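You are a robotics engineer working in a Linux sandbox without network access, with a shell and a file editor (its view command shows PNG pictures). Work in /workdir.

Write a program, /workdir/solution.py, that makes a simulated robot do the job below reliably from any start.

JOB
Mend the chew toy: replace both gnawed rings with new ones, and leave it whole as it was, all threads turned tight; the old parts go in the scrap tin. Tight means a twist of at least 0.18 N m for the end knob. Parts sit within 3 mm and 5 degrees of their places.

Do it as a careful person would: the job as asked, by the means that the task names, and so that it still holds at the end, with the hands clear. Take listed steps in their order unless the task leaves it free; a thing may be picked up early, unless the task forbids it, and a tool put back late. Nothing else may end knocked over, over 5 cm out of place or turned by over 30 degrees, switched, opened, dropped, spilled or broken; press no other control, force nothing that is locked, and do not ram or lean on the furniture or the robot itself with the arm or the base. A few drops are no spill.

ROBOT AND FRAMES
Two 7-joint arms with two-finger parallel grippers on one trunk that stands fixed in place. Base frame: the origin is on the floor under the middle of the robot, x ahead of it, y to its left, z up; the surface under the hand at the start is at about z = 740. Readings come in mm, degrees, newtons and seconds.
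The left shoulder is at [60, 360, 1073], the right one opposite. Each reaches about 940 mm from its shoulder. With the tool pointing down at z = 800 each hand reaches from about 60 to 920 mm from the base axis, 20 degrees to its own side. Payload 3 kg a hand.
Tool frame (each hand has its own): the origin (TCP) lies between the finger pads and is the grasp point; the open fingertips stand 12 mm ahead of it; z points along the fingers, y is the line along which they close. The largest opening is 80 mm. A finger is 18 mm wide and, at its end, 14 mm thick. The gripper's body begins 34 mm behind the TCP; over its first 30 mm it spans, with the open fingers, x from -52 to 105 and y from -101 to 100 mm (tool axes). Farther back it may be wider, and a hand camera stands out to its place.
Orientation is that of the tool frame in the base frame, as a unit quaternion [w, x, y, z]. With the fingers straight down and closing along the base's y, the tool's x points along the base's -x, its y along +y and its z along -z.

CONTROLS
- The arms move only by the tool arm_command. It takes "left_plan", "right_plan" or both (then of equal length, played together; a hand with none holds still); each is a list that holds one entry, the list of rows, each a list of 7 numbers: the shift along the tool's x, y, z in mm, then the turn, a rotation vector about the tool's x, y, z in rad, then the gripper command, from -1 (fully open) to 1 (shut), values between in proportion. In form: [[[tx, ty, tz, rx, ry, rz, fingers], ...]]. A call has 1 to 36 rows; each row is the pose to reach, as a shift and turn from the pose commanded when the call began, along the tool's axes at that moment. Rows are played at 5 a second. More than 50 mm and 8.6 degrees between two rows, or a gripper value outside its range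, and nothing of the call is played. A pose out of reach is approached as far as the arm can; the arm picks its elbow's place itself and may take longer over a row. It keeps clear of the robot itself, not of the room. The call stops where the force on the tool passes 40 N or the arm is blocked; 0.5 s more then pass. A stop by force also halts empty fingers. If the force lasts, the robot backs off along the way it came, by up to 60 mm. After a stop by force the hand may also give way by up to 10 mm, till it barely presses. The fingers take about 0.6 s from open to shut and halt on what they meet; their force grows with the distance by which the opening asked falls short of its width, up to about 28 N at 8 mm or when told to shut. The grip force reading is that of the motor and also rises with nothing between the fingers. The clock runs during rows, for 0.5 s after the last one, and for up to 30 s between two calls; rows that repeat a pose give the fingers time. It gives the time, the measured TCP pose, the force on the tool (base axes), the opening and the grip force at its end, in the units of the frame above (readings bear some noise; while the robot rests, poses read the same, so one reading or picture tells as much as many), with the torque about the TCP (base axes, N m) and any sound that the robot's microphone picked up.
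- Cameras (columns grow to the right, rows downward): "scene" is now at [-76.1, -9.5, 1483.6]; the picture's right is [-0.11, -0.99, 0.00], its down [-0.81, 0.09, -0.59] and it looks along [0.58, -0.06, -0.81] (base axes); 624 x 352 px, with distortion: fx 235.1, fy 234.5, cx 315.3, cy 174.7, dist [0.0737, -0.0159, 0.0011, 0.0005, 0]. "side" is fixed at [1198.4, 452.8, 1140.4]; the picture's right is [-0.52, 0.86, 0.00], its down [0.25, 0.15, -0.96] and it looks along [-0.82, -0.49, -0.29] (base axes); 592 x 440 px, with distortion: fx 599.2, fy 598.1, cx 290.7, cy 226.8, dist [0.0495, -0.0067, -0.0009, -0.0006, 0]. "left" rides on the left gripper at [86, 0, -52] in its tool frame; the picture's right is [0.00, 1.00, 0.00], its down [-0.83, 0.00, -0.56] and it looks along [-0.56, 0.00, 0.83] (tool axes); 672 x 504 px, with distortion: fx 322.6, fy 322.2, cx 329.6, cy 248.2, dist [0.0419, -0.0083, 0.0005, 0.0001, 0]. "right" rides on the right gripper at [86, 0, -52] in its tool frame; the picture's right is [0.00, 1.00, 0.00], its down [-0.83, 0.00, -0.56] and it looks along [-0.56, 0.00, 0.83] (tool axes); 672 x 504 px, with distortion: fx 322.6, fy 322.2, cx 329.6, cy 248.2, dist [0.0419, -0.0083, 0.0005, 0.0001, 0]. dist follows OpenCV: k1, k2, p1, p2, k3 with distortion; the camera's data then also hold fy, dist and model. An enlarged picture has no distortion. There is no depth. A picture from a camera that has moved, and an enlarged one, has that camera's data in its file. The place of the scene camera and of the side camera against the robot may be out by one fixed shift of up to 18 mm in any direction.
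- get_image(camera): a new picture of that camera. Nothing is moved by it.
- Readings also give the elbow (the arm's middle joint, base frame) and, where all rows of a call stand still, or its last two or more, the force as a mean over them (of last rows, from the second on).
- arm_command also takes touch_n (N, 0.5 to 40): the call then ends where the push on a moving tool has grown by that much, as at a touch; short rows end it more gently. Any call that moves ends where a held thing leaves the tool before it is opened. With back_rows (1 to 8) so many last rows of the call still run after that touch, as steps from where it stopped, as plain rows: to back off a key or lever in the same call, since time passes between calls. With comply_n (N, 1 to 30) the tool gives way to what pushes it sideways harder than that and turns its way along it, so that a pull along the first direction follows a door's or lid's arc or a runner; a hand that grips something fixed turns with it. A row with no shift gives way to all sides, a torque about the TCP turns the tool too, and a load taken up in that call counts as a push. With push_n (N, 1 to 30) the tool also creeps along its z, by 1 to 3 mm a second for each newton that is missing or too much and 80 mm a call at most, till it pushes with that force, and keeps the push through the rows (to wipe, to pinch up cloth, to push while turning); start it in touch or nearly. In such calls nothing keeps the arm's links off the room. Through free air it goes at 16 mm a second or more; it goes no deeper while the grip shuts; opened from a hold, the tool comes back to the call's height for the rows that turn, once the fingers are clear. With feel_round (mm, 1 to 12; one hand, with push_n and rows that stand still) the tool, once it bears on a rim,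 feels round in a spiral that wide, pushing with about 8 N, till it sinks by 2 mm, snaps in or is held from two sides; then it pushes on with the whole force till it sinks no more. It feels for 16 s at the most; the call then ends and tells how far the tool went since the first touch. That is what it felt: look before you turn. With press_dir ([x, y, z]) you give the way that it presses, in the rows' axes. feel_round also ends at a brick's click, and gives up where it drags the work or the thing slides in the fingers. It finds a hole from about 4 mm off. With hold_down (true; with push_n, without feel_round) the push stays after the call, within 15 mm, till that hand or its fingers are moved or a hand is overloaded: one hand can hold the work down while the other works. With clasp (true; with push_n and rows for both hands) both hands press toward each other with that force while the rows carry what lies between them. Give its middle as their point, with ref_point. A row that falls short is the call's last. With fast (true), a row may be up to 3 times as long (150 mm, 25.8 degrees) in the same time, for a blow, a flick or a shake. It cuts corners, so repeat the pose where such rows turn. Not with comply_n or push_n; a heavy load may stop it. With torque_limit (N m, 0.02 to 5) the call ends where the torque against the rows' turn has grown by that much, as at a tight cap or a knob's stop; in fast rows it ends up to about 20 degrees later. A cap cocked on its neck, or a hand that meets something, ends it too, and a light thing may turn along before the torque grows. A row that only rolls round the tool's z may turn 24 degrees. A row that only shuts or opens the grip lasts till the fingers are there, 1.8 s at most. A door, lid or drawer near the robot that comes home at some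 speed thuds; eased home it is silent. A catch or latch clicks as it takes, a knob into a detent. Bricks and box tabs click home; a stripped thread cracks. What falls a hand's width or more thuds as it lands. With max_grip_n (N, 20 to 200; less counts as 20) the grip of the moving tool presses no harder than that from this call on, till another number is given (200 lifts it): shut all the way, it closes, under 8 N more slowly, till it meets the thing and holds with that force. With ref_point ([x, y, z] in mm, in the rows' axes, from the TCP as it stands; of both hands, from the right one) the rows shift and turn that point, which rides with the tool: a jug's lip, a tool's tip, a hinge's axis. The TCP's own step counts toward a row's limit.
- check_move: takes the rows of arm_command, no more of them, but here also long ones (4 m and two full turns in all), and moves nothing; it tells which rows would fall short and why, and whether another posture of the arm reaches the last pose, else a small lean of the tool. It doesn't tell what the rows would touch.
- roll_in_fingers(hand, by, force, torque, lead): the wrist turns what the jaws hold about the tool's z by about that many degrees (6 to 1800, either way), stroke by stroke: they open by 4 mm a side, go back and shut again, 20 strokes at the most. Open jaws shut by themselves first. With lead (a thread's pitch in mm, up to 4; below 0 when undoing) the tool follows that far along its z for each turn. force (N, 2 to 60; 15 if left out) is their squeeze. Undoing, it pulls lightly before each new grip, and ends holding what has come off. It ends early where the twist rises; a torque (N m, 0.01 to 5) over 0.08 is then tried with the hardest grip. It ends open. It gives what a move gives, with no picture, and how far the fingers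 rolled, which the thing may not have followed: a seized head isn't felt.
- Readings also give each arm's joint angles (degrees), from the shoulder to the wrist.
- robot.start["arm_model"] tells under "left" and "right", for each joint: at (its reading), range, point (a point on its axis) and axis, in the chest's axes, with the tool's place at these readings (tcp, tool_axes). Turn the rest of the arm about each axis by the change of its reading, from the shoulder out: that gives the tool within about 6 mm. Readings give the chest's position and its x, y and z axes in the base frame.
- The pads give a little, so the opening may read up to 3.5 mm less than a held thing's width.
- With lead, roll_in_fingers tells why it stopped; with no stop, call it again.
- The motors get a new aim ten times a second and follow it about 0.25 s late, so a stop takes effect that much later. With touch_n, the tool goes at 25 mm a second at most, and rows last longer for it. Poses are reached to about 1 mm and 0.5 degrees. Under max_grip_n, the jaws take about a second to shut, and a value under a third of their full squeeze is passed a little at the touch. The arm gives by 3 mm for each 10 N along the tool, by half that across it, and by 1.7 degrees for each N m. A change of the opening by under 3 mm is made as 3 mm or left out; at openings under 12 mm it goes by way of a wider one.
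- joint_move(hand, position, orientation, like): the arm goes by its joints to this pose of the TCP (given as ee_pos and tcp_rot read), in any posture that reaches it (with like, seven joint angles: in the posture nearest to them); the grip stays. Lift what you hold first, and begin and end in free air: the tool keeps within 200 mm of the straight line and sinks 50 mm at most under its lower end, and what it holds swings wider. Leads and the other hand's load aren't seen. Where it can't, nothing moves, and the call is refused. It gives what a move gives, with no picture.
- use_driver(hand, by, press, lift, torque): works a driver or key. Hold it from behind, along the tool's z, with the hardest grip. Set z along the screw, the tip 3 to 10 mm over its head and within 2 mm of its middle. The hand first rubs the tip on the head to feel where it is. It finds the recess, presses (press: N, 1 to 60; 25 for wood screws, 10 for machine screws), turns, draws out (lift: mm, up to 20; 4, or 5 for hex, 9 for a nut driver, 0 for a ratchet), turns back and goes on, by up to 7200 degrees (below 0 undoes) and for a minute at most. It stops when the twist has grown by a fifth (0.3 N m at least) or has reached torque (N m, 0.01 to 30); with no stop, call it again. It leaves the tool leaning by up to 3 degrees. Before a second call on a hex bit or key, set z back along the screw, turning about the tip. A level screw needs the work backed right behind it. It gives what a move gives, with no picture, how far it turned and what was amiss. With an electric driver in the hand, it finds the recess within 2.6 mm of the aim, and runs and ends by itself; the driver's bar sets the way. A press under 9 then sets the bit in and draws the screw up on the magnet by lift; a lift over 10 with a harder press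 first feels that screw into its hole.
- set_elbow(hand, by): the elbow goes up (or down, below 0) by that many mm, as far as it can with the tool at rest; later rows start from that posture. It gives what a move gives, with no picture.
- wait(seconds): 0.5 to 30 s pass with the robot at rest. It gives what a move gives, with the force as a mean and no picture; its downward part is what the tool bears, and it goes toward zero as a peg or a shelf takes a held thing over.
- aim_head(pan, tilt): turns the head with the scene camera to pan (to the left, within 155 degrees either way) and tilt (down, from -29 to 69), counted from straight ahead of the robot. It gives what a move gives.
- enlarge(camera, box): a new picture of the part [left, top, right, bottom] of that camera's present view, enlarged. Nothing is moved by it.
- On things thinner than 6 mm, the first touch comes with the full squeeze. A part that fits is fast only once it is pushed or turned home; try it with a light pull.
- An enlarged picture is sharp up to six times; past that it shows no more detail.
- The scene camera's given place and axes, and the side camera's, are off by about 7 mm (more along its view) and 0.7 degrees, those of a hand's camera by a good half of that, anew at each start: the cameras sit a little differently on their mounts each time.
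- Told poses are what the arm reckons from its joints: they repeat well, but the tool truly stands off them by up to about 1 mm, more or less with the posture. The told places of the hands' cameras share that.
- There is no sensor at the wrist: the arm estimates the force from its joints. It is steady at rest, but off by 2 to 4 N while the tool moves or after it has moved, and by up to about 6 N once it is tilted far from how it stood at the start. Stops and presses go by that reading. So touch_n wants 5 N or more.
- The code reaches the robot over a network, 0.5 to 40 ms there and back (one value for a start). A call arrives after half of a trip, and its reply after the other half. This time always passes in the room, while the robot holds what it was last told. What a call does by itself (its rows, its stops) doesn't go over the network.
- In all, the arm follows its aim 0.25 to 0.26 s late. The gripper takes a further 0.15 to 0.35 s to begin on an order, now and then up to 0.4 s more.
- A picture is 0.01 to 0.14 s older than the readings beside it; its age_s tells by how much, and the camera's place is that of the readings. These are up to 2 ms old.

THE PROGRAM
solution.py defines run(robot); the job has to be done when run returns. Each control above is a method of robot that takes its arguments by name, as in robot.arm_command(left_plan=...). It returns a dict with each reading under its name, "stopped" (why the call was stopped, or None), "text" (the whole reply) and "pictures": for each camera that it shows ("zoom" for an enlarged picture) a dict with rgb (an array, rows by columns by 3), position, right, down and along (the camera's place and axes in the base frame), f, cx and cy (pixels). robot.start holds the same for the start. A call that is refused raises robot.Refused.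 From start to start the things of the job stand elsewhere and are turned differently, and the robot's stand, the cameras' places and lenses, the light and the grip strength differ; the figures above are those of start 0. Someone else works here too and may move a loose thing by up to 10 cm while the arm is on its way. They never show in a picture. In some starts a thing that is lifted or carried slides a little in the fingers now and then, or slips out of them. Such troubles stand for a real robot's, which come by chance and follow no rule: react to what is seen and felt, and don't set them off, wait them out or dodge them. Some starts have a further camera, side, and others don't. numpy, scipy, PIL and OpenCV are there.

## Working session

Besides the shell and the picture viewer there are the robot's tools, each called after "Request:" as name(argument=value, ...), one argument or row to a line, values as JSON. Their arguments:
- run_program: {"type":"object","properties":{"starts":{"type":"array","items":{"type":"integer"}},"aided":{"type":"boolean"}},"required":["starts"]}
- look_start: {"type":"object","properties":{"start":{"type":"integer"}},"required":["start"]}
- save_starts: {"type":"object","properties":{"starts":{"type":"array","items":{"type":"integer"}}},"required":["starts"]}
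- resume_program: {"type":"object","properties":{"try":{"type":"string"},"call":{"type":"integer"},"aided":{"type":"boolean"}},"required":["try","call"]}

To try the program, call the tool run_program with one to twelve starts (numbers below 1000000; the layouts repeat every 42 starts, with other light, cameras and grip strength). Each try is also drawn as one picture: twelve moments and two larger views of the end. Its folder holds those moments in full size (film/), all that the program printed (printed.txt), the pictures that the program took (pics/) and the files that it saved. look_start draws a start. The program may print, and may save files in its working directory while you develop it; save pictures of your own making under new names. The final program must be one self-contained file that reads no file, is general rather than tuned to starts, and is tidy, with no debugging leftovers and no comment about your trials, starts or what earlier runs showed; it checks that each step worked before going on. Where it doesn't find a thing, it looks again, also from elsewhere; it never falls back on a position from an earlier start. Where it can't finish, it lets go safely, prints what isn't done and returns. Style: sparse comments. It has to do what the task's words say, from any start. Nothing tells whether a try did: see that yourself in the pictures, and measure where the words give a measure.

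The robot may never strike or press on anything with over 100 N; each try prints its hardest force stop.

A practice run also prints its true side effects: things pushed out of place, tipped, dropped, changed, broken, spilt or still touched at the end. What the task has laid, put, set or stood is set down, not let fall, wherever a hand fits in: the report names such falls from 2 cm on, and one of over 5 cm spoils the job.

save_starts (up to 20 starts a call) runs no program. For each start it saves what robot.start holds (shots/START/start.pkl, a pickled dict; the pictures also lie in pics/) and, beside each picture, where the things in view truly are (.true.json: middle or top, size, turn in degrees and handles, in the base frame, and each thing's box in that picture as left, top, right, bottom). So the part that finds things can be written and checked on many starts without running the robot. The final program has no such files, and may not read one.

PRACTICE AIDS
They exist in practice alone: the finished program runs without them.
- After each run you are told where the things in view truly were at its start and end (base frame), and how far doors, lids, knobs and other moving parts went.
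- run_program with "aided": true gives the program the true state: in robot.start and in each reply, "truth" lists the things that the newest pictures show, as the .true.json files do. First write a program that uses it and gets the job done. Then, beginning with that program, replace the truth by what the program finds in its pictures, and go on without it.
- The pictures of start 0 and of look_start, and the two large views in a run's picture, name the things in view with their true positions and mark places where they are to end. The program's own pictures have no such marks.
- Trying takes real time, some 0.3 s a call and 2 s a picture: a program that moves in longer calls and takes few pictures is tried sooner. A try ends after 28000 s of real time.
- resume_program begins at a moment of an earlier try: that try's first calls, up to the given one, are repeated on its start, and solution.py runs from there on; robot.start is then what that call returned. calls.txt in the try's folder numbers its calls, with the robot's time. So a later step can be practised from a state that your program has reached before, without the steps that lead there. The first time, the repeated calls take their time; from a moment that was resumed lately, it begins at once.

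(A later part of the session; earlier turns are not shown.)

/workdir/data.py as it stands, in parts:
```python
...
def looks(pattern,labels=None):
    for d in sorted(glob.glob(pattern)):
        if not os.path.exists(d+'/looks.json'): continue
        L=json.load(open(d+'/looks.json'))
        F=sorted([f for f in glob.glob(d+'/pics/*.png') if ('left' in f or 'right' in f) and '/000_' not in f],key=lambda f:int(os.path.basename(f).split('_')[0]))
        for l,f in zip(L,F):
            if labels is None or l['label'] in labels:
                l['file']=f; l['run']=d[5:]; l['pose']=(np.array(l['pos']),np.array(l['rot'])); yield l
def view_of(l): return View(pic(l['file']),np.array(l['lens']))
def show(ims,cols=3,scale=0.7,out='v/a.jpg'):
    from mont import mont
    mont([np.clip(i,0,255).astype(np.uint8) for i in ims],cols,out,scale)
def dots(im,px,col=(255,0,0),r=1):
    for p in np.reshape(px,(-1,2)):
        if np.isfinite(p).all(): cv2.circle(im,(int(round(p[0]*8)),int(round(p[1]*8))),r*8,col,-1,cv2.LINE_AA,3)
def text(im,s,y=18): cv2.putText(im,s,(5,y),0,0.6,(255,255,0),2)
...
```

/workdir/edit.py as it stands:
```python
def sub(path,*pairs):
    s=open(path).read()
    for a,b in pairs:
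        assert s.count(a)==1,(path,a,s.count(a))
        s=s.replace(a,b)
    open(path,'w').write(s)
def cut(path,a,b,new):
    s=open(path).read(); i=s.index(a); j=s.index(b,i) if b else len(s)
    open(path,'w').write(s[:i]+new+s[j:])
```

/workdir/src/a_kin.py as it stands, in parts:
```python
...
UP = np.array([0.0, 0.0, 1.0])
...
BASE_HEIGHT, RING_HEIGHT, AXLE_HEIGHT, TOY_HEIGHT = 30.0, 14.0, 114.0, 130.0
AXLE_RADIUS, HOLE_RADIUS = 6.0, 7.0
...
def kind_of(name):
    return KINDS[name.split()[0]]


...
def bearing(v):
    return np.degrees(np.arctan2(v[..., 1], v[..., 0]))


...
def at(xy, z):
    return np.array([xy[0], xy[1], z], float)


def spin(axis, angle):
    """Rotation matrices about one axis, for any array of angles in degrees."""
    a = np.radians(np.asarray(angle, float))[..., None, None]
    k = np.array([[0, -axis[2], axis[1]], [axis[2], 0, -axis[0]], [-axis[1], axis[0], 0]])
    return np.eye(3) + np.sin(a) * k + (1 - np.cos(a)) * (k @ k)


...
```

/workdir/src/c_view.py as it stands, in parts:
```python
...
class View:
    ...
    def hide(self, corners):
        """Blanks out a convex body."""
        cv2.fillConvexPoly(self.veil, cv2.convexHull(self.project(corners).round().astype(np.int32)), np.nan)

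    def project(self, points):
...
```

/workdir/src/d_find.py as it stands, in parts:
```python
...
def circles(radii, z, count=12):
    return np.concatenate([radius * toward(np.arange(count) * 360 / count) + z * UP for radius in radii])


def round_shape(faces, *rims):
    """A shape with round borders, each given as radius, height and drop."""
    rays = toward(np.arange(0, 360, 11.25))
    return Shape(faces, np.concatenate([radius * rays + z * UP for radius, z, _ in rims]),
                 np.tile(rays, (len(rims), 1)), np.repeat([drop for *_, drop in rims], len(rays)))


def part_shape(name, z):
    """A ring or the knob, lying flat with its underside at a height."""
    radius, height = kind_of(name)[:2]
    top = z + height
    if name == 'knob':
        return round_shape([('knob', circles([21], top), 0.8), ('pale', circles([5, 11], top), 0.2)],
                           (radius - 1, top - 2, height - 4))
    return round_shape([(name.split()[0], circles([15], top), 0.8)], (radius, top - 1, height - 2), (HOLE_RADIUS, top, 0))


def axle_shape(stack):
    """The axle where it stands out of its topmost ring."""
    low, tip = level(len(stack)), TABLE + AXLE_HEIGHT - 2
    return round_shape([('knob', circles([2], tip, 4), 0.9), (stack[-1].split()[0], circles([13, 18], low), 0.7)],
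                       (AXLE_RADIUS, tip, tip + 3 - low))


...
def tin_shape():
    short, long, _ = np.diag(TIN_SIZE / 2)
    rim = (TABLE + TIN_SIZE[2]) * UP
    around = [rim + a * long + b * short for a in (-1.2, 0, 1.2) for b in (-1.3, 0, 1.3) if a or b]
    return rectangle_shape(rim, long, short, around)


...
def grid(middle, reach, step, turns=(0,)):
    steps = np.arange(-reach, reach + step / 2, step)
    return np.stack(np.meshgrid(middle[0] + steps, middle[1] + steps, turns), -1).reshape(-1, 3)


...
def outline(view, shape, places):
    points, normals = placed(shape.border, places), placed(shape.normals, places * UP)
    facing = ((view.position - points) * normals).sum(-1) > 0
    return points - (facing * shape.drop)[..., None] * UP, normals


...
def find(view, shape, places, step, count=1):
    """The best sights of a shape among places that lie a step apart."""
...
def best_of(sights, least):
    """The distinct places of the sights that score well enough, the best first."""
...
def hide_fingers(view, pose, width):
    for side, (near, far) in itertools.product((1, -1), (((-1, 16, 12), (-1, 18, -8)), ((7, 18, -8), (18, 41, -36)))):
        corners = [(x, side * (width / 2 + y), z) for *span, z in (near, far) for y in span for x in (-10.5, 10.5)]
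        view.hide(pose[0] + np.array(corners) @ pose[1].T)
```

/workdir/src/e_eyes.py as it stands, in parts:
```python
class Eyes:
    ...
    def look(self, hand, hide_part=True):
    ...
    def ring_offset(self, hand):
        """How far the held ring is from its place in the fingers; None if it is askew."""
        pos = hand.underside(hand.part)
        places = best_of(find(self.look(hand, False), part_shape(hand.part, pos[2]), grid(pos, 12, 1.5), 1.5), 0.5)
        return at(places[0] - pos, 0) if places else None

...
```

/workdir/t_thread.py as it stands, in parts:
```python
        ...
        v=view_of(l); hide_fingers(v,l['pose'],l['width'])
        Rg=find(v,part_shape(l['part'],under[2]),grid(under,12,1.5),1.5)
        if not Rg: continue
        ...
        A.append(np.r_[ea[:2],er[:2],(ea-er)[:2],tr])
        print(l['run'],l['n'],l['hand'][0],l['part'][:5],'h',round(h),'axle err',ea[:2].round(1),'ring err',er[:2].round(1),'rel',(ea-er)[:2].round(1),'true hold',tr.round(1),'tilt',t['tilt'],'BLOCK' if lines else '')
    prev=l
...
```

View /workdir/v/a.jpg

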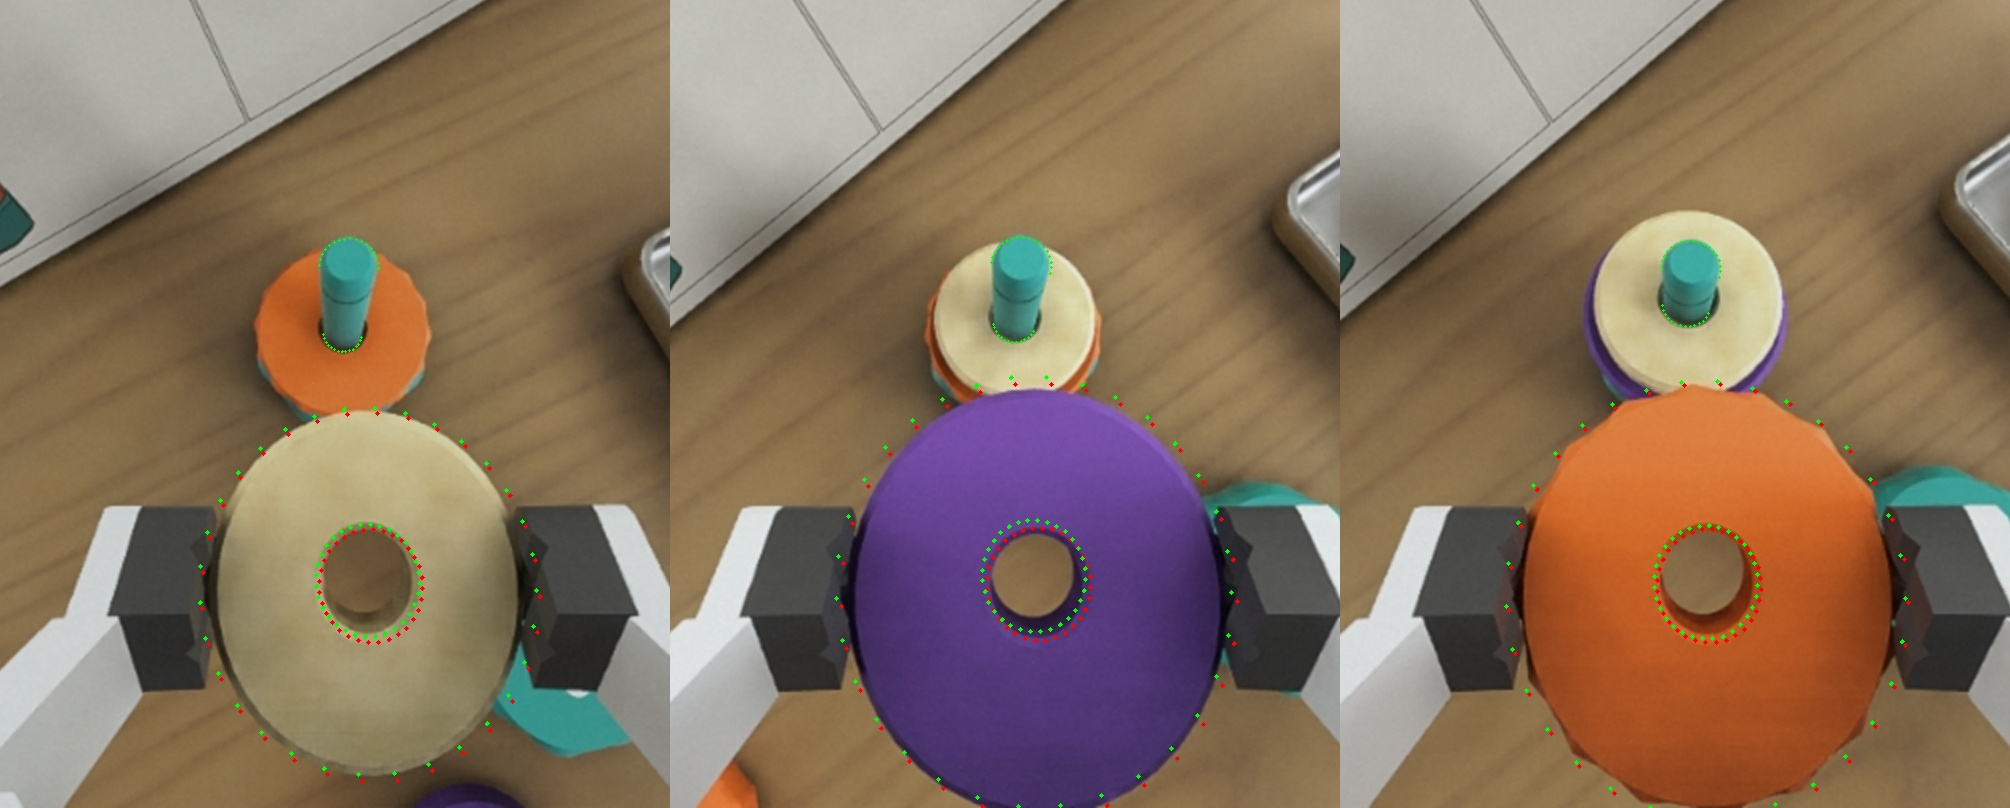

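```bash
cd /workdir && python3 t_close.py 'runs/042*' | tail -22; cp src/d_find.py /tmp/d_find.bak; python3 - <<'E'
from edit import *
sub('src/d_find.py',("""    return round_shape([(name.split()[0], circles([15], top), 0.8)], (radius, top - 1, height - 2), (HOLE_RADIUS, top, 0))""",
"""    return round_shape([(name.split()[0], circles([15], top), 0.8)],
                       (radius, top - 1, height - 2), (-HOLE_RADIUS, top, height))"""))
E
python3 t_thread.py 'runs/04[12]*' | tail -32;  python3 t_close.py 'runs/042*' | tail -22
```

```text
042_start11 161 park ('treat', 'near') 0.57 0.7 [] 191_left.png
042_start11 161 park ('treat', 'near') 0.00 2.2 [] 191_left.png
042_start11 353 spot ('toy/knob', 'near') 0.00 nan [0.73] 398_right.png
042_start12 373 spot ('toy/knob', 'near') 0.00 nan [0.16] 418_left.png
042_start14 350 spot ('toy/knob', 'near') 0.23 5.4 [] 395_left.png
042_start15 334 spot ('toy/knob', 'near') 0.33 3.6 [] 376_left.png
042_start16 331 spot ('toy/knob', 'near') 0.16 4.2 [] 374_left.png
042_start8 311 spot ('toy/knob', 'near') 0.00 nan [0.19] 353_left.png
042_start9 436 spot ('toy/knob', 'near') 0.23 4.7 [] 486_left.png
('knob', 'far') 1 score [1. 1. 1.] err [0.87 0.87 0.87] false 0.0
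('knob', 'near') 72 score [0.89 1.   1.  ] err [1.03 2.04 3.4 ] false 0.34
('nub', 'near') 71 score [0.99 0.99 1.  ] err [0.98 1.94 2.35] false 0.45
('spacer', 'near') 43 score [0.98 1.   1.  ] err [0.73 1.7  2.46] false 0.38
('toy/gnawed', 'near') 17 score [0. 1. 1.] err [0.83 1.45 1.6 ] false 0.61
('toy/knob', 'far') 15 score [1. 1. 1.] err [1.88 2.97 3.49] false 0.3
('toy/knob', 'near') 24 score [0.   0.05 0.98] err [1.32 4.17 5.39] false 0.73
('toy/nub', 'far') 1 score [1. 1. 1.] err [0.49 0.49 0.49] false 0.0
('toy/nub', 'near') 16 score [1. 1. 1.] err [0.89 1.44 1.67] false 0.0
('toy/spacer', 'near') 8 score [1. 1. 1.] err [0.77 1.37 1.37] false 0.0
('toy/treat', 'near') 1 score [0. 0. 0.] err [nan nan nan] false 0.46
('treat', 'far') 33 score [0.82 0.99 1.  ] err [2.36 3.81 4.58] false 0.4
('treat', 'near') 76 score [0.   0.97 1.  ] err [1.45 2.48 4.37] false 0.42
042_start12 291 l treat h -60 axle err [ 0.3 -0.1] ring err [0.4 0.6] rel [-0.1 -0.7] true hold [ 0.5 -1.2 -0.1] tilt 0 
042_start12 311 l nub 2 h -110 axle err [-1.   0.9] ring err [-0.3 -0.3] rel [-0.8  1.2] true hold [ 0.7 -0.2 -0.1] tilt 0 BLOCK
042_start12 332 l nub 2 h -50 axle err [-0.4  0.7] ring err [-0.3  1.4] rel [-0.1 -0.7] true hold [ 0.2 -0.5  0. ] tilt 1 
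042_start14 231 l treat h -110 axle err [-0.8 -0.2] ring err [ 0.4 -0.7] rel [-1.3  0.4] true hold [-0.2 -0.1 -0.4] tilt 0 
042_start14 250 l space h -70 axle err [-0.6 -1. ] ring err [-0.6 -0.6] rel [-0.  -0.4] true hold [0.2 0.4 0.4] tilt 0 BLOCK
042_start14 273 l space h -80 axle err [-0.5 -0.3] ring err [-0.3 -0.9] rel [-0.2  0.6] true hold [0.3 0.8 0.1] tilt 0 
042_start14 291 l treat h -120 axle err [-0.7 -0.2] ring err [0.8 0.1] rel [-1.6 -0.4] true hold [-0.3 -0.6 -0.1] tilt 0 
042_start14 313 l nub 2 h -69 axle err [-0.2 -0.1] ring err [ 0.5 -1.3] rel [-0.7  1.2] true hold [-0.3  0.7  0.5] tilt 0 
042_start15 217 l treat h -160 axle err [0.4 0.2] ring err [ 0.6 -0.2] rel [-0.3  0.4] true hold [-1.5  0.1  0.1] tilt 0 
042_start15 238 l space h 80 axle err [-0.3  0.6] ring err [-0.4  1. ] rel [ 0.1 -0.5] true hold [ 0.2 -1.  -0.4] tilt 0 
042_start15 257 l treat h -159 axle err [0.8 0. ] ring err [1.5 0.7] rel [-0.7 -0.7] true hold [-1.4 -0.6 -0.7] tilt 0 
042_start15 274 l nub 2 h -120 axle err [ 0.  -0.1] ring err [ 1.6 -0.3] rel [-1.6  0.2] true hold [-1.4  0.4  0.7] tilt 0 BLOCK
042_start15 296 l nub 2 h -120 axle err [-0.1  0. ] ring err [1.  0.2] rel [-1.1 -0.1] true hold [-1.3  0.5  0.1] tilt 0 
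042_start16 231 r treat h 120 axle err [ 0.1 -0.2] ring err [ 0.4 -0. ] rel [-0.3 -0.2] true hold [-0.3 -0.2  0.8] tilt 0 
042_start16 250 r space h -60 axle err [-1.1  0.2] ring err [-0.3  0.5] rel [-0.8 -0.3] true hold [ 0.3 -0.4 -0.1] tilt 0 
042_start16 268 r treat h -30 axle err [-1.   0.4] ring err [-0.9  0.2] rel [-0.   0.1] true hold [ 0.2 -0.6  0.3] tilt 0 
042_start16 291 l nub 2 h -60 axle err [-1.   0.8] ring err [ 0.4 -0. ] rel [-1.3  0.8] true hold [ 0.5  0.1 -1.3] tilt 0 
042_start8 210 l treat h -140 axle err [-2.1 -0.1] ring err [-0.4 -0.9] rel [-1.7  0.8] true hold [ 0.1  0.8 -0.5] tilt 0 
042_start8 229 l space h 30 axle err [-1.3  1.1] ring err [0.4 0.3] rel [-1.6  0.8] true hold [-0.1 -0.5 -0.8] tilt 0 
042_start8 251 r treat h 70 axle err [-1.9 -0.1] ring err [-0.6  0.1] rel [-1.3 -0.3] true hold [ 0.9 -0.4 -0.4] tilt 1 
042_start8 272 r nub 2 h 120 axle err [-2.2  0.7] ring err [-0.5 -0.3] rel [-1.8  1. ] true hold [ 0.8 -0.1  0.4] tilt 0 
042_start9 207 l treat h -120 axle err [-0.9  0.7] ring err [ 0.5 -0.5] rel [-1.4  1.2] true hold [-0.2  0.5 -0.3] tilt 0 
042_start9 222 l space h -120 axle err [-1.1  0.7] ring err [0.2 0.4] rel [-1.3  0.3] true hold [-0.7 -0.   0.5] tilt 0 BLOCK
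042_start9 242 l space h -130 axle err [-1.3  0.5] ring err [-0.2  0.6] rel [-1.1 -0.1] true hold [-0.4 -0.3 -0.7] tilt 0 BLOCK
042_start9 263 l space h -130 axle err [-0.6  0.1] ring err [ 0.2 -0.2] rel [-0.9  0.3] true hold [-0.   0.7 -0.3] tilt 1 BLOCK
042_start9 284 l space h -130 axle err [-1.5  0.4] ring err [-0.1 -0.3] rel [-1.4  0.7] true hold [0.1 0.6 0.8] tilt 0 BLOCK
042_start9 309 l space h -130 axle err [-1.3  0.3] ring err [-0.1 -0.3] rel [-1.3  0.7] true hold [0.6 0.3 0.2] tilt 0 BLOCK
042_start9 332 l space h -130 axle err [-1.1  0.1] ring err [-0.3 -0.2] rel [-0.8  0.3] true hold [ 0.3  0.8 -0.5] tilt 0 BLOCK
042_start9 355 l space h -130 axle err [-0.9  0.6] ring err [-0.1 -0.1] rel [-0.8  0.8] true hold [ 0.4  0.2 -0.4] tilt 1 
042_start9 379 r treat h -100 axle err [-0.8  0.3] ring err [-0.9 -0.6] rel [0.1 0.9] true hold [-1.   0.7 -1.3] tilt 0 
042_start9 401 l nub 2 h -130 axle err [-1.3  0.2] ring err [0.6 0.1] rel [-2.   0.2] true hold [-0.1  0.1 -0.5] tilt 0 
[-0.88  0.16  0.09 -0.02 -0.97  0.18 -0.05  0.04 -0.01] [0.65 0.51 0.61 0.51 0.6  0.61 0.75 0.49 0.62]
042_start12 158 park ('treat', 'near') 0.75 0.7 [0.28] 187_left.png
042_start12 373 spot ('toy/knob', 'near') 0.00 nan [0.16] 418_left.png
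042_start14 144 recover ('treat', 'near') 0.79 1.5 [0.33 0.23] 172_left.png
042_start14 350 spot ('toy/knob', 'near') 0.23 5.4 [] 395_left.png
042_start15 130 park ('treat', 'near') 0.79 3.3 [0.3] 155_left.png
042_start15 334 spot ('toy/knob', 'near') 0.33 3.6 [] 376_left.png
042_start16 331 spot ('toy/knob', 'near') 0.16 4.2 [] 374_left.png
042_start8 311 spot ('toy/knob', 'near') 0.00 nan [0.19] 353_left.png
042_start9 436 spot ('toy/knob', 'near') 0.23 4.7 [] 486_left.png
('knob', 'far') 1 score [1. 1. 1.] err [0.87 0.87 0.87] false 0.0
('knob', 'near') 72 score [0.89 1.   1.  ] err [1.03 2.04 3.4 ] false 0.34
('nub', 'near') 71 score [0.79 0.84 0.94] err [0.96 1.91 4.3 ] false 0.48
('spacer', 'near') 43 score [0.83 0.93 1.  ] err [0.89 1.87 2.65] false 0.35
('toy/gnawed', 'near') 17 score [0. 1. 1.] err [0.83 1.45 1.6 ] false 0.61
('toy/knob', 'far') 15 score [1. 1. 1.] err [1.88 2.97 3.49] false 0.3
('toy/knob', 'near') 24 score [0.   0.05 0.98] err [1.32 4.17 5.39] false 0.73
('toy/nub', 'far') 1 score [1. 1. 1.] err [0.49 0.49 0.49] false 0.0
('toy/nub', 'near') 16 score [1. 1. 1.] err [0.89 1.44 1.67] false 0.0
('toy/spacer', 'near') 8 score [1. 1. 1.] err [0.77 1.37 1.37] false 0.0
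('toy/treat', 'near') 1 score [0. 0. 0.] err [nan nan nan] false 0.46
('treat', 'far') 33 score [0.   0.87 1.  ] err [2.31 4.18 4.56] false 0.91
('treat', 'near') 76 score [0.   0.81 0.86] err [1.42 2.55 4.03] false 0.41
numpy/lib/_nanfunctions_impl.py:1406: RuntimeWarning: All-NaN slice encountered
  return _nanquantile_unchecked(
numpy/lib/_nanfunctions_impl.py:1406: RuntimeWarning: All-NaN slice encountered
  return _nanquantile_unchecked(
```

```bash
cd /workdir && cp /tmp/d_find.bak src/d_find.py; sed -n '309,315p' runs/042_start12/calls.txt | cut -c1-400; cat > t.py <<'E'
exec(open('data.py').read())
ims=[]
for l in looks('runs/042_start9',('ring_offset',)):
    if l['n'] not in(207,242,401): continue
    v=view_of(l)
    ax=np.array([t['centre'] for t in l['truth'] if 'axle' in t['name']][0])
    K=8; im=cv2.resize(v.rgb,None,fx=K,fy=K,interpolation=cv2.INTER_CUBIC)
    sh=axle_shape(l['stack']); S=find(v,sh,grid(ax,12,2.5),2.5)
    dots(im,K*(v.project(outline(v,sh,S[0].place)[0])+.5)-.5,(0,255,0),2);dots(im,K*(v.project(outline(v,sh,at(ax,0))[0])+.5)-.5,(255,0,0),2)
    c=(K*v.project(at(ax,835))).astype(int)
    ims.append(im[c[1]-350:c[1]+350,c[0]-250:c[0]+250])
show(ims,3,1)
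E
python3 t.py
```

```text
309 440.9 s arm_command
310 440.9 s get_image
311 441.0 s get_image
312 442.4 s arm_command
313 444.1 s arm_command
314 445.2 s arm_command
315 446.4 s arm_command
```

View /workdir/v/a.jpg

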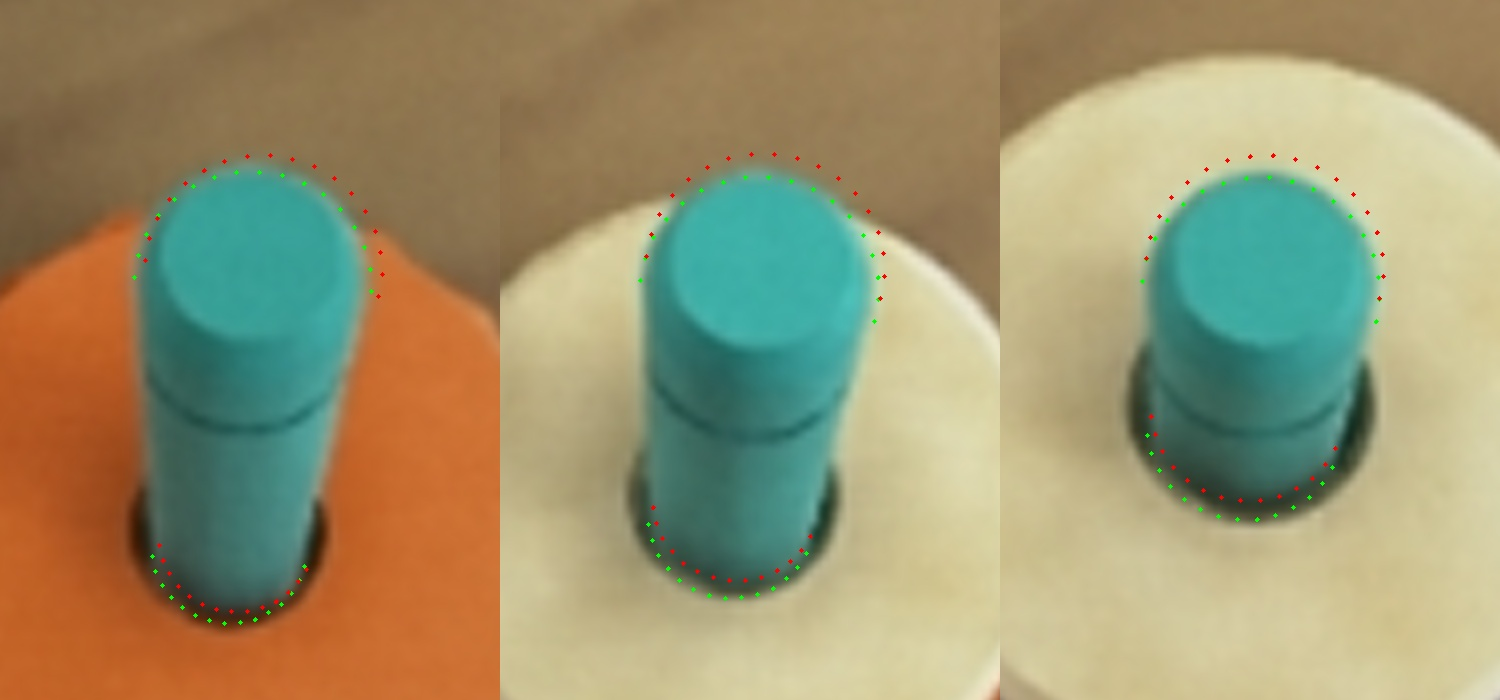

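```bash
cd /workdir && python3 - <<'E'
from edit import *
sub('src/d_find.py',('''def part_shape(name, z):
    """A ring or the knob, lying flat with its underside at a height."""''','''def part_shape(name, z, held=False):
    """A ring or the knob, lying flat with its underside at a height. A held ring's hole is seen through."""'''),
("""    return round_shape([(name.split()[0], circles([15], top), 0.8)], (radius, top - 1, height - 2), (HOLE_RADIUS, top, 0))""",
"""    return round_shape([(name.split()[0], circles([15], top), 0.8)], (radius, top - 1, height - 2),
                       (-HOLE_RADIUS, top, height) if held else (HOLE_RADIUS, top, 0))"""),
("TABLE + AXLE_HEIGHT - 2\n","TABLE + AXLE_HEIGHT - 4\n"),("tip + 3 - low","tip + 7 - low"))
sub('src/e_eyes.py',("""        places = best_of(find(self.look(hand, False), part_shape(hand.part, pos[2]), grid(pos, 12, 1.5), 1.5), 0.5)
""","""        shape = part_shape(hand.part, pos[2], held=True)
        places = best_of(find(self.look(hand, False), shape, grid(pos, 12, 1.5), 1.5), 0.5)
"""))
sub('t_thread.py',("under[2]),grid","under[2],True),grid"),("'BLOCK' if","round(S.score,2),round(Rg[0].score,2),'BLOCK' if"))
E
python3 t_thread.py 'runs/0[34][0-3]*' | tail -42;  python3 t_close.py 'runs/042*' 2>&1| grep "^('toy"
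```

```text
042_start10 223 l space h -140 axle err [-0.5 -0.1] ring err [-0.4 -0.1] rel [-0.1  0. ] true hold [-0.2  0.1 -0.4] tilt 0 1.0 0.86 
042_start10 243 l treat h -140 axle err [-0.2  0. ] ring err [0.3 0.5] rel [-0.5 -0.5] true hold [-0.3 -0.5 -0.3] tilt 0 1.0 0.81 
042_start10 262 l nub 2 h -60 axle err [ 0.6 -0.6] ring err [ 0.7 -0.4] rel [-0.1 -0.2] true hold [-0.6  0.3  0.4] tilt 0 1.0 0.88 
042_start11 228 r treat h 119 axle err [-1.  -0.5] ring err [-1.5  0.2] rel [ 0.5 -0.7] true hold [2.3 0.4 1.4] tilt 0 1.0 0.86 
042_start11 248 r space h -20 axle err [ 0.7 -1.1] ring err [ 1.3 -0.4] rel [-0.6 -0.6] true hold [-1.5  0.1 -0.3] tilt 0 1.0 0.91 BLOCK
042_start11 269 r space h -110 axle err [0.1 0.7] ring err [0.2 0.7] rel [-0.1  0. ] true hold [ 0.3 -0.6 -0.4] tilt 0 1.0 0.9 
042_start11 290 r treat h -100 axle err [-0.3  0. ] ring err [-0.3  0.1] rel [-0. -0.] true hold [-0.1 -0.   1.1] tilt 0 1.0 0.84 
042_start11 313 l nub 2 h -110 axle err [ 0.  -0.2] ring err [0.7 0.2] rel [-0.7 -0.3] true hold [-0.9 -0.4  0.8] tilt 0 1.0 0.8 
042_start12 255 l treat h -50 axle err [-0.2  1.6] ring err [ 0.8 -0. ] rel [-1.   1.6] true hold [-1.2  0.  -0.3] tilt 0 1.0 0.82 
042_start12 271 l space h -50 axle err [ 0.4 -0.5] ring err [0.5 0.7] rel [-0.1 -1.2] true hold [-1.1 -0.6 -0.7] tilt 0 1.0 0.87 
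042_start12 291 l treat h -60 axle err [ 1.1 -0.1] ring err [0.4 0.6] rel [ 0.7 -0.7] true hold [ 0.5 -1.2 -0.1] tilt 0 1.0 0.87 
042_start12 311 l nub 2 h -110 axle err [-0.3  0.9] ring err [-0.3 -0.3] rel [-0.   1.1] true hold [ 0.7 -0.2 -0.1] tilt 0 1.0 0.87 BLOCK
042_start12 332 l nub 2 h -50 axle err [0.3 0.7] ring err [-0.3  1.4] rel [ 0.6 -0.6] true hold [ 0.2 -0.5  0. ] tilt 1 1.0 0.88 
042_start14 231 l treat h -110 axle err [-0.2 -0.2] ring err [ 0.4 -0.7] rel [-0.6  0.5] true hold [-0.2 -0.1 -0.4] tilt 0 1.0 0.81 
042_start14 250 l space h -70 axle err [ 0.  -0.9] ring err [-0.6 -0.6] rel [ 0.6 -0.3] true hold [0.2 0.4 0.4] tilt 0 1.0 0.84 BLOCK
042_start14 273 l space h -80 axle err [ 0.5 -0.1] ring err [-0.3 -0.9] rel [0.8 0.9] true hold [0.3 0.8 0.1] tilt 0 1.0 0.83 
042_start14 291 l treat h -120 axle err [-0.2 -0.1] ring err [0.8 0.1] rel [-1.  -0.2] true hold [-0.3 -0.6 -0.1] tilt 0 1.0 0.81 
042_start14 313 l nub 2 h -69 axle err [ 0.5 -0. ] ring err [ 0.5 -1.3] rel [-0.   1.3] true hold [-0.3  0.7  0.5] tilt 0 1.0 0.83 
042_start15 217 l treat h -160 axle err [1.2 0.2] ring err [ 0.6 -0.2] rel [0.6 0.4] true hold [-1.5  0.1  0.1] tilt 0 1.0 0.83 
042_start15 238 l space h 80 axle err [0.2 0.1] ring err [-0.4  1. ] rel [ 0.6 -1. ] true hold [ 0.2 -1.  -0.4] tilt 0 1.0 0.91 
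042_start15 257 l treat h -159 axle err [1.5 0.1] ring err [1.5 0.7] rel [-0.  -0.6] true hold [-1.4 -0.6 -0.7] tilt 0 1.0 0.85 
042_start15 274 l nub 2 h -120 axle err [ 0.7 -0.1] ring err [ 1.6 -0.3] rel [-0.9  0.2] true hold [-1.4  0.4  0.7] tilt 0 1.0 0.9 BLOCK
042_start15 296 l nub 2 h -120 axle err [0.6 0. ] ring err [1.  0.2] rel [-0.5 -0.1] true hold [-1.3  0.5  0.1] tilt 0 1.0 0.89 
042_start16 231 r treat h 120 axle err [ 0.9 -0.3] ring err [ 0.4 -0. ] rel [ 0.5 -0.3] true hold [-0.3 -0.2  0.8] tilt 0 1.0 0.79 
042_start16 250 r space h -60 axle err [-0.5  0.2] ring err [-0.3  0.5] rel [-0.2 -0.3] true hold [ 0.3 -0.4 -0.1] tilt 0 1.0 0.9 
042_start16 268 r treat h -30 axle err [-0.2  0.3] ring err [-0.9  0.2] rel [0.7 0.1] true hold [ 0.2 -0.6  0.3] tilt 0 1.0 0.85 
042_start16 291 l nub 2 h -60 axle err [-0.1  0.7] ring err [ 0.4 -0. ] rel [-0.5  0.8] true hold [ 0.5  0.1 -1.3] tilt 0 1.0 0.89 
042_start8 210 l treat h -140 axle err [-1.5 -0.1] ring err [-0.4 -0.9] rel [-1.2  0.8] true hold [ 0.1  0.8 -0.5] tilt 0 1.0 0.79 
042_start8 229 l space h 30 axle err [-0.6  1.1] ring err [0.4 0.3] rel [-1.   0.8] true hold [-0.1 -0.5 -0.8] tilt 0 1.0 0.84 
042_start8 251 r treat h 70 axle err [-1.1 -0.1] ring err [-0.6  0.1] rel [-0.5 -0.3] true hold [ 0.9 -0.4 -0.4] tilt 1 1.0 0.79 
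042_start8 272 r nub 2 h 120 axle err [-1.4  0.7] ring err [-0.5 -0.3] rel [-0.9  0.9] true hold [ 0.8 -0.1  0.4] tilt 0 1.0 0.88 
042_start9 207 l treat h -120 axle err [-0.3  0.7] ring err [ 0.5 -0.5] rel [-0.8  1.2] true hold [-0.2  0.5 -0.3] tilt 0 1.0 0.79 
042_start9 222 l space h -120 axle err [-0.4  0.6] ring err [0.2 0.4] rel [-0.6  0.2] true hold [-0.7 -0.   0.5] tilt 0 1.0 0.85 BLOCK
042_start9 242 l space h -130 axle err [-0.6  0.4] ring err [-0.2  0.6] rel [-0.4 -0.2] true hold [-0.4 -0.3 -0.7] tilt 0 1.0 0.85 BLOCK
042_start9 263 l space h -130 axle err [ 0.1 -0.1] ring err [ 0.2 -0.2] rel [-0.2  0.2] true hold [-0.   0.7 -0.3] tilt 1 1.0 0.87 BLOCK
042_start9 284 l space h -130 axle err [-0.7  0.3] ring err [-0.1 -0.3] rel [-0.6  0.6] true hold [0.1 0.6 0.8] tilt 0 1.0 0.87 BLOCK
042_start9 309 l space h -130 axle err [-0.7  0.3] ring err [-0.1 -0.3] rel [-0.6  0.6] true hold [0.6 0.3 0.2] tilt 0 1.0 0.87 BLOCK
042_start9 332 l space h -130 axle err [-0.4  0.1] ring err [-0.3 -0.2] rel [-0.1  0.3] true hold [ 0.3  0.8 -0.5] tilt 0 1.0 0.87 BLOCK
042_start9 355 l space h -130 axle err [-0.2  0.6] ring err [-0.1 -0.1] rel [-0.1  0.7] true hold [ 0.4  0.2 -0.4] tilt 1 1.0 0.87 
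042_start9 379 r treat h -100 axle err [-0.1  0.4] ring err [-0.9 -0.6] rel [0.8 1. ] true hold [-1.   0.7 -1.3] tilt 0 1.0 0.84 
042_start9 401 l nub 2 h -130 axle err [-0.6  0.2] ring err [0.6 0.1] rel [-1.2  0.1] true hold [-0.1  0.1 -0.5] tilt 0 1.0 0.86 
[-0.1   0.09  0.16  0.01 -0.25  0.08 -0.14 -0.   -0.03] [0.75 0.53 0.66 0.46 0.6  0.6  0.79 0.46 0.61]
('toy/gnawed', 'near') 17 score [0. 1. 1.] err [0.7  1.35 1.6 ] false 0.43
('toy/knob', 'far') 15 score [1. 1. 1.] err [1.88 2.97 3.49] false 0.3
('toy/knob', 'near') 24 score [0.   0.05 0.98] err [1.32 4.17 5.39] false 0.73
('toy/nub', 'far') 1 score [1. 1. 1.] err [0.69 0.69 0.69] false 0.0
('toy/nub', 'near') 16 score [1. 1. 1.] err [0.65 1.42 2.05] false 0.0
('toy/spacer', 'near') 8 score [1. 1. 1.] err [0.57 0.81 0.81] false 0.0
('toy/treat', 'near') 1 score [0. 0. 0.] err [nan nan nan] false 0.43
```

```bash
cd /workdir && grep -hE "note tin|survey \{" runs/042_start15/log.txt runs/042_start12/log.txt runs/042_start10/log.txt runs/042_start16/log.txt| cut -c1-220; grep -h "carried" runs/042*/log.txt | cut -c1-90 | head -100
```

```text
12    survey {'toy': array([499.5,  89.4]), 'treat 1': array([644.3, 217.1]), 'treat 2': array([829.3, 351.5])} [401.2 -26.8  37.9] 2004
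159    note tin True 0.85 [401.2 -45.7 127.8] scrap  [400, -26, 751] y-142 t0
161    note tin True 0.90 [399.4 -25.6  37.8] scrap  [400, -26, 751] y-142 t0
163    note tin True 0.90 [399.9 -25.8  37.6] scrap  [400, -26, 751] y-142 t0
198    note tin True 0.92 [399.9 -25.5  38.7] scrap  [400, -26, 751] y-142 t0
13    survey {'toy': array([690.1, -88.4]), 'treat 1': array([ 829.3, -146.3]), 'treat 2': array([501.3, -24.3])} [321.2 -28.2  -1.9] 1910
168    note tin True 0.86 [319.8 -27.9  -1.9] scrap  [319, -28, 751] y178 t0
206 !  note tin False 0.66  scrap  [319, -28, 751] y178 t0
208    note tin True 0.83 [319.9 -28.5  -1.9] scrap  [319, -28, 751] y178 t0
12    survey {'toy': array([628.3, 123.7]), 'treat 1': array([488.2, -25.6]), 'treat 2': array([862.8,  42.1])} [327.   15.7  13.5] 2310
151    note tin True 0.82 [328.1  19.2  13.7] scrap  [327, 18, 751] y-166 t0
184    note tin True 0.85 [327.9  17.9  13. ] scrap  [327, 18, 751] y-166 t0
16    survey {'toy': array([713. , -36.5]), 'treat 1': array([817.3, -84.5]), 'treat 2': array([687., 132.])} [534.6  48.4  79.7] 2305
172    note tin True 0.85 [533.6  46.5  79.4] scrap  [534, 47, 751] y-100 t0
211    note tin True 0.85 [533.6  46.5  79.4] scrap  [534, 47, 751] y-100 t0
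114       carried [-30.  50. 900.  15.] hazard 7.9 strain [14.1] off 0 [ 65.1  25.1 -33.2 
133       carried [ 30.4 -50.  835.   10. ] hazard 2.7 strain [3.5] off 0 [ 13.1  19.6   1
150       carried [ -6.9 -50.  835.   20. ] hazard 8.6 strain [4.] off 1 [ 11.5   2.9  33.
168       carried [-40.2  50.  835.   11. ] hazard 1.8 strain [3.5] off 0 [-3.6 68.8  6.2 
183       carried [  23.5 -110.   790.    30. ] hazard 27.5 strain [9.] off 0 [  8.7   8. 
200       carried [-99.9   0.  790.   15. ] hazard 4.2 strain [11.7] off 1 [ 53.7  50.5 -2
221       carried [-20.   0. 835.   8.] hazard 2.9 strain [18.9] off 2 [10.1 51.5 -4.3 70.
241       carried [-70.   0. 835.  13.] hazard 3.5 strain [11.5] off 1 [-8.2 54.3 23.8 70.
260       carried [ 20.1  50.  835.    9. ] hazard 2.5 strain [19.3] off 1 [-13.7  20.2  3
282       carried [ 33.9  50.  900.   17. ] hazard 6.5 strain [7.] off 1 [ 40.7  23.9 -23.
131       carried [ -71.9 -110.   835.    18. ] hazard 6.1 strain [13.9] off 1 [ -5.9  37.
154       carried [ 10.3 -50.  835.   11. ] hazard 2.2 strain [4.7] off 0 [ 7.  55.4 20.2 
169       carried [ -16.7 -110.   835.    19. ] hazard 9.0 strain [2.1] off 0 [ 10.5  28.6
188       carried [-60.3   0.  835.   12. ] hazard 8.8 strain [3.8] off 0 [ 8.3 63.7 16.1 
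206       carried [-21.8   0.  835.   13. ] hazard 13.2 strain [4.7] off 0 [ 11.4  33.8  2
226       carried [ 99.9   0.  900.   15. ] hazard 4.4 strain [11.4] off 2 [-17.8  43.1  2
246       carried [ 69.9 -50.  835.   14. ] hazard 4.6 strain [19.4] off 0 [  23.6   15.7 
253       carried [-40.1  50.  835.   14. ] hazard 8.0 strain [4.3] off 0 [ 39.4  54.9   8
267       carried [-30.1   0.  835.    9. ] hazard 8.3 strain [19.] off 1 [ 25.4  53.8   6
288       carried [-59.8   0.  835.   12. ] hazard 3.9 strain [11.5] off 0 [ 34.3  47.2  -
311       carried [-10.   0. 835.   9.] hazard 3.2 strain [19.] off 0 [16.8 56.2 22.9 71.4
333       carried [ -70. -110.  835.   17.] hazard 11.8 strain [13.8] off 1 [ -34.1   25.3
132       carried [ 24.  50. 900.  16.] hazard 7.0 strain [13.5] off 0 [ 53.5  42.2 -28.  
151       carried [  0.   0. 835.   9.] hazard 2.1 strain [4.9] off 0 [ 8.6 53.2  9.1 83.7
167       carried [ -42. -110.  835.   23.] hazard 12.1 strain [2.3] off 1 [  6.1  15.7  2
186       carried [  9.9 -50.  835.   14. ] hazard 8.1 strain [3.5] off 1 [ -9.2  32.9  30
205       carried [ -21.9 -110.   835.    25. ] hazard 13.4 strain [2.9] off 1 [  1.3  16.
253       carried [  39.7 -110.   790.    24. ] hazard 13.6 strain [12.3] off 0 [ 11.2  43
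269       carried [ 20.3 -50.  835.   11. ] hazard 6.8 strain [19.7] off 2 [ 18.3  40.   2
289       carried [ 80.1 -50.  900.   16. ] hazard 5.6 strain [12.5] off 2 [ -5.3  47.9  4
309       carried [  0.2   0.  835.    8. ] hazard 2.9 strain [19.] off 0 [ 5.5 54.9 24.4 
316       carried [ -70.3 -110.   790.    23. ] hazard 5.2 strain [3.7] off 1 [ 8.1 50.1 2
330       carried [ 119.5 -110.   790.    23. ] hazard 5.3 strain [19.7] off 2 [ 13.8  41.
350       carried [ 104. -110.  900.   18.] hazard 8.8 strain [14.] off 1 [ 46.8  48.5 -21
157       carried [ 29.8   0.  835.   12. ] hazard 2.5 strain [4.7] off 1 [  1.3  25.9  17
174       carried [-25.6 -50.  835.   10. ] hazard 9.1 strain [3.1] off 0 [ 18.1  28.7  16
176       carried [  2.4   0.  835.    2. ] hazard 2.4 strain [0.9] off 0 [ 18.   27.8  17
210       carried [-11.3 -50.  835.   11. ] hazard 9.6 strain [3.5] off 1 [ 66.3  28.3 -23
229       carried [ -60. -110.  835.   17.] hazard 10.6 strain [11.6] off 2 [17.7 50.   0.
248       carried [ -0.   0. 835.  13.] hazard 10.9 strain [19.2] off 0 [ 19.   33.9   9.3
256       carried [  10. -110.  835.   20.] hazard 6.9 strain [2.9] off 1 [ 13.5  16.3  13
271       carried [ 50.1   0.  835.   13. ] hazard 8.3 strain [19.1] off 0 [ 13.   36.4  1
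289       carried [-10.   0. 835.   9.] hazard 2.4 strain [11.5] off 0 [ 7.6 59.2 16.6 61.
311       carried [-19.6   0.  835.    9. ] hazard 2.6 strain [19.2] off 1 [ 19.6  33.8   
328       carried [ -0.   0. 900.  15.] hazard 5.8 strain [7.1] off 1 [ 40.1  47.2 -16.5  
122       carried [-17.9  50.  900.   16. ] hazard 7.6 strain [14.9] off 0 [ 60.6  46.8 -4
138       carried [ 70.2 -50.  835.   11. ] hazard 1.5 strain [3.4] off 1 [ 18.4  19.8 -10
158       carried [ 17.7  50.  835.   11. ] hazard 3.7 strain [2.8] off 0 [45.2 53.5  6.7 
160       carried [-59.7 -50.  835.    9. ] hazard 14.8 strain [1.] off 0 [ 55.2  40.9  12
162       carried [ 29.8  50.  835.    8. ] hazard 12.1 strain [1.] off 0 [ 50.9  47.9   9
179       carried [-19.9   0.  835.    9. ] hazard 2.2 strain [5.3] off 0 [ 47.3  48.6   7
197       carried [ 42.4   0.  835.    9. ] hazard 9.4 strain [3.5] off 1 [38.8 53.2  9.4 
215       carried [  0.4   0.  835.   10. ] hazard 6.7 strain [11.3] off 0 [ 6.6 38.7 12.8
236       carried [ 29.8   0.  835.    8. ] hazard 3.1 strain [19.] off 0 [ 40.8  31.7   9
255       carried [129.9   0.  835.   22. ] hazard 7.5 strain [11.4] off 1 [13.3 38.2  4.7
272       carried [ -0.2   0.  835.    8. ] hazard 2.7 strain [18.9] off 0 [  7.4  21.9   
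279       carried [  59.8 -110.   835.    17. ] hazard 2.8 strain [3.5] off 0 [ -0.4  20.6
294       carried [-20.   0. 835.   8.] hazard 2.6 strain [18.9] off 0 [  1.   22.1  11.5 
313       carried [-15.8   0.  900.   13. ] hazard 6.7 strain [6.9] off 0 [ 32.   13.3  -4
133       carried [-47.8  50.  900.   15. ] hazard 7.1 strain [13.8] off 0 [ 34.7  67.3 -2
151       carried [-60.1  50.  835.   14. ] hazard 9.4 strain [5.1] off 1 [ 4.9 53.2  2.2 
171       carried [ -0.2  50.  835.   15. ] hazard 6.2 strain [2.7] off 1 [ 29.8  21.5  17
191       carried [  0.   0. 835.  21.] hazard 12.3 strain [4.] off 2 [ -7.7   9.9  17.6 1
210       carried [-10.8  50.  835.   16. ] hazard 6.7 strain [2.9] off 1 [ 44.3  20.4   2
229       carried [ 40.1   0.  835.    8. ] hazard 3.1 strain [11.6] off 1 [11.3 58.5 -0.9
266       carried [-39.8   0.  835.   10. ] hazard 3.5 strain [11.8] off 1 [ 50.6  36.7 -1
289       carried [ 59.8   0.  835.   12. ] hazard 6.1 strain [19.2] off 1 [  5.5  38.   2
308       carried [ 54. -50. 835.  12.] hazard 5.0 strain [8.4] off 0 [ 39.3  46.3 -15.7  
120       carried [-78. -50. 900.  21.] hazard 8.8 strain [14.3] off 1 [ 73.6  20.  -25.2 
140       carried [-20.1 -50.  835.   10. ] hazard 8.1 strain [3.6] off 1 [ 64.   60.9 -15
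157       carried [ 13.2  50.  835.   12. ] hazard 10.3 strain [2.6] off 0 [ 58.9  51.8   
174       carried [-50. 110. 835.  21.] hazard 13.1 strain [3.8] off 2 [  62.4   23.2    5
190       carried [ 13.5  50.  835.   12. ] hazard 10.6 strain [2.6] off 1 [ 51.5  53.7  1
208       carried [-60.2 -50.  835.   11. ] hazard 2.7 strain [11.7] off 0 [-7.4 68.6 50. 
249       carried [-110.2    0.   790.    16. ] hazard 4.8 strain [11.8] off 0 [  6.   21.
270       carried [ 20.   0. 835.   8.] hazard 2.5 strain [18.9] off 0 [ 4.6 39.6 10.7 93.
290       carried [ 60.  50. 900.  27.] hazard 8.8 strain [7.] off 0 [34.6 33.7 -3.1 95.2 
113       carried [ -5.9  50.  900.   16. ] hazard 7.6 strain [14.1] off 1 [ 52.9  30.5 -2
132       carried [ 50.2 -50.  835.   11. ] hazard 2.2 strain [4.4] off 0 [ 7.2 51.4 15.1 
151       carried [ 24.9  50.  900.   14. ] hazard 7.5 strain [3.1] off 0 [ 47.9  27.5  18
169       carried [ -0.1   0.  835.   11. ] hazard 6.7 strain [3.9] off 0 [  2.6  42.2   8
188       carried [ 64.5  50.  835.   11. ] hazard 4.7 strain [4.6] off 0 [ 45.3  27.6  21
205       carried [-30.2   0.  835.    8. ] hazard 2.5 strain [11.4] off 0 [  7.8  34.6  2
220       carried [ 20.  50. 835.  10.] hazard 2.9 strain [18.9] off 0 [ 10.8  34.5  17.2 
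240       carried [-10.2   0.  835.    8. ] hazard 2.6 strain [18.9] off 0 [ 5.8 40.6 23.7
247       carried [ 40.3 -50.  835.   12. ] hazard 1.8 strain [3.3] off 0 [ -7.9  39.5  23
261       carried [-10.   0. 835.   9.] hazard 2.6 strain [18.9] off 0 [ 4.9 41.  24.5 96.
268       carried [ 39.8 -50.  835.   12. ] hazard 2.1 strain [3.3] off 1 [ -8.1  39.4  23
282       carried [-10.   0. 835.   9.] hazard 2.4 strain [18.9] off 0 [ 3.8 41.1 25.7 96.
291       carried [ 40.1 -50.  835.   12. ] hazard 1.9 strain [3.3] off 1 [ -9.5  40.   24
307       carried [ -9.9   0.  835.    9. ] hazard 2.5 strain [18.9] off 0 [ 3.7 41.3 26. 
316       carried [ 39.8 -50.  835.   12. ] hazard 2.1 strain [3.4] off 1 [ -9.8  40.2  25
330       carried [ -9.7   0.  835.    9. ] hazard 2.3 strain [18.9] off 0 [ 3.7 41.1 25.8
337       carried [ 39.7 -50.  835.   12. ] hazard 2.1 strain [3.3] off 0 [ -9.8  39.9  25
353       carried [-10.1   0.  835.    9. ] hazard 2.4 strain [18.9] off 0 [ 3.7 41.4 25.9
377       carried [-110.1 -110.   835.    24. ] hazard 6.3 strain [13.3] off 5 [ 86.9  76.
399       carried [-30.4   0.  835.   10. ] hazard 2.6 strain [18.9] off 0 [ 4.7 41.3 24.5
417       carried [ 73.9 110.  835.   17. ] hazard 4.6 strain [12.2] off 1 [ 40.9  30.4  -
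```

```bash
cd /workdir && cat > t.py <<'E'
exec(open('data.py').read())
ims=[]
for l in looks('runs/042_start1[25]',('spot',)):
    if (l['run'][-2:],l['n']) not in(('15',159),('15',161),('15',163),('12',206),('15',198),('12',169)): continue
    v=view_of(l); hide_fingers(v,l['pose'],l['width'])
    k=kind_of(l['part']); v.hide(l['pose'][0]+spin(UP,bearing(l['pose'][1][:,0]))@k.hold+np.concatenate([circles([k.radius+3],z) for z in(0,k.height)]))
    t=[t for t in l['truth'] if 'tin' in t['name']][0]
    im=v.rgb.copy(); sh=tin_shape(); S=find(v,sh,grid(t['centre'],120,7,range(0,180,7)),7)
    dots(im,v.project(outline(v,sh,S[0].place)[0]),(0,255,0),2);dots(im,v.project(outline(v,sh,at(t['centre'],t['yaw']))[0]),(255,0,0),1)
    text(im,f"{l['run']} {l['n']} {S[0].score:.2f}")
    ims.append(im)
show(ims,3,0.9)
E
python3 t.py
```

```text
(no output)
```

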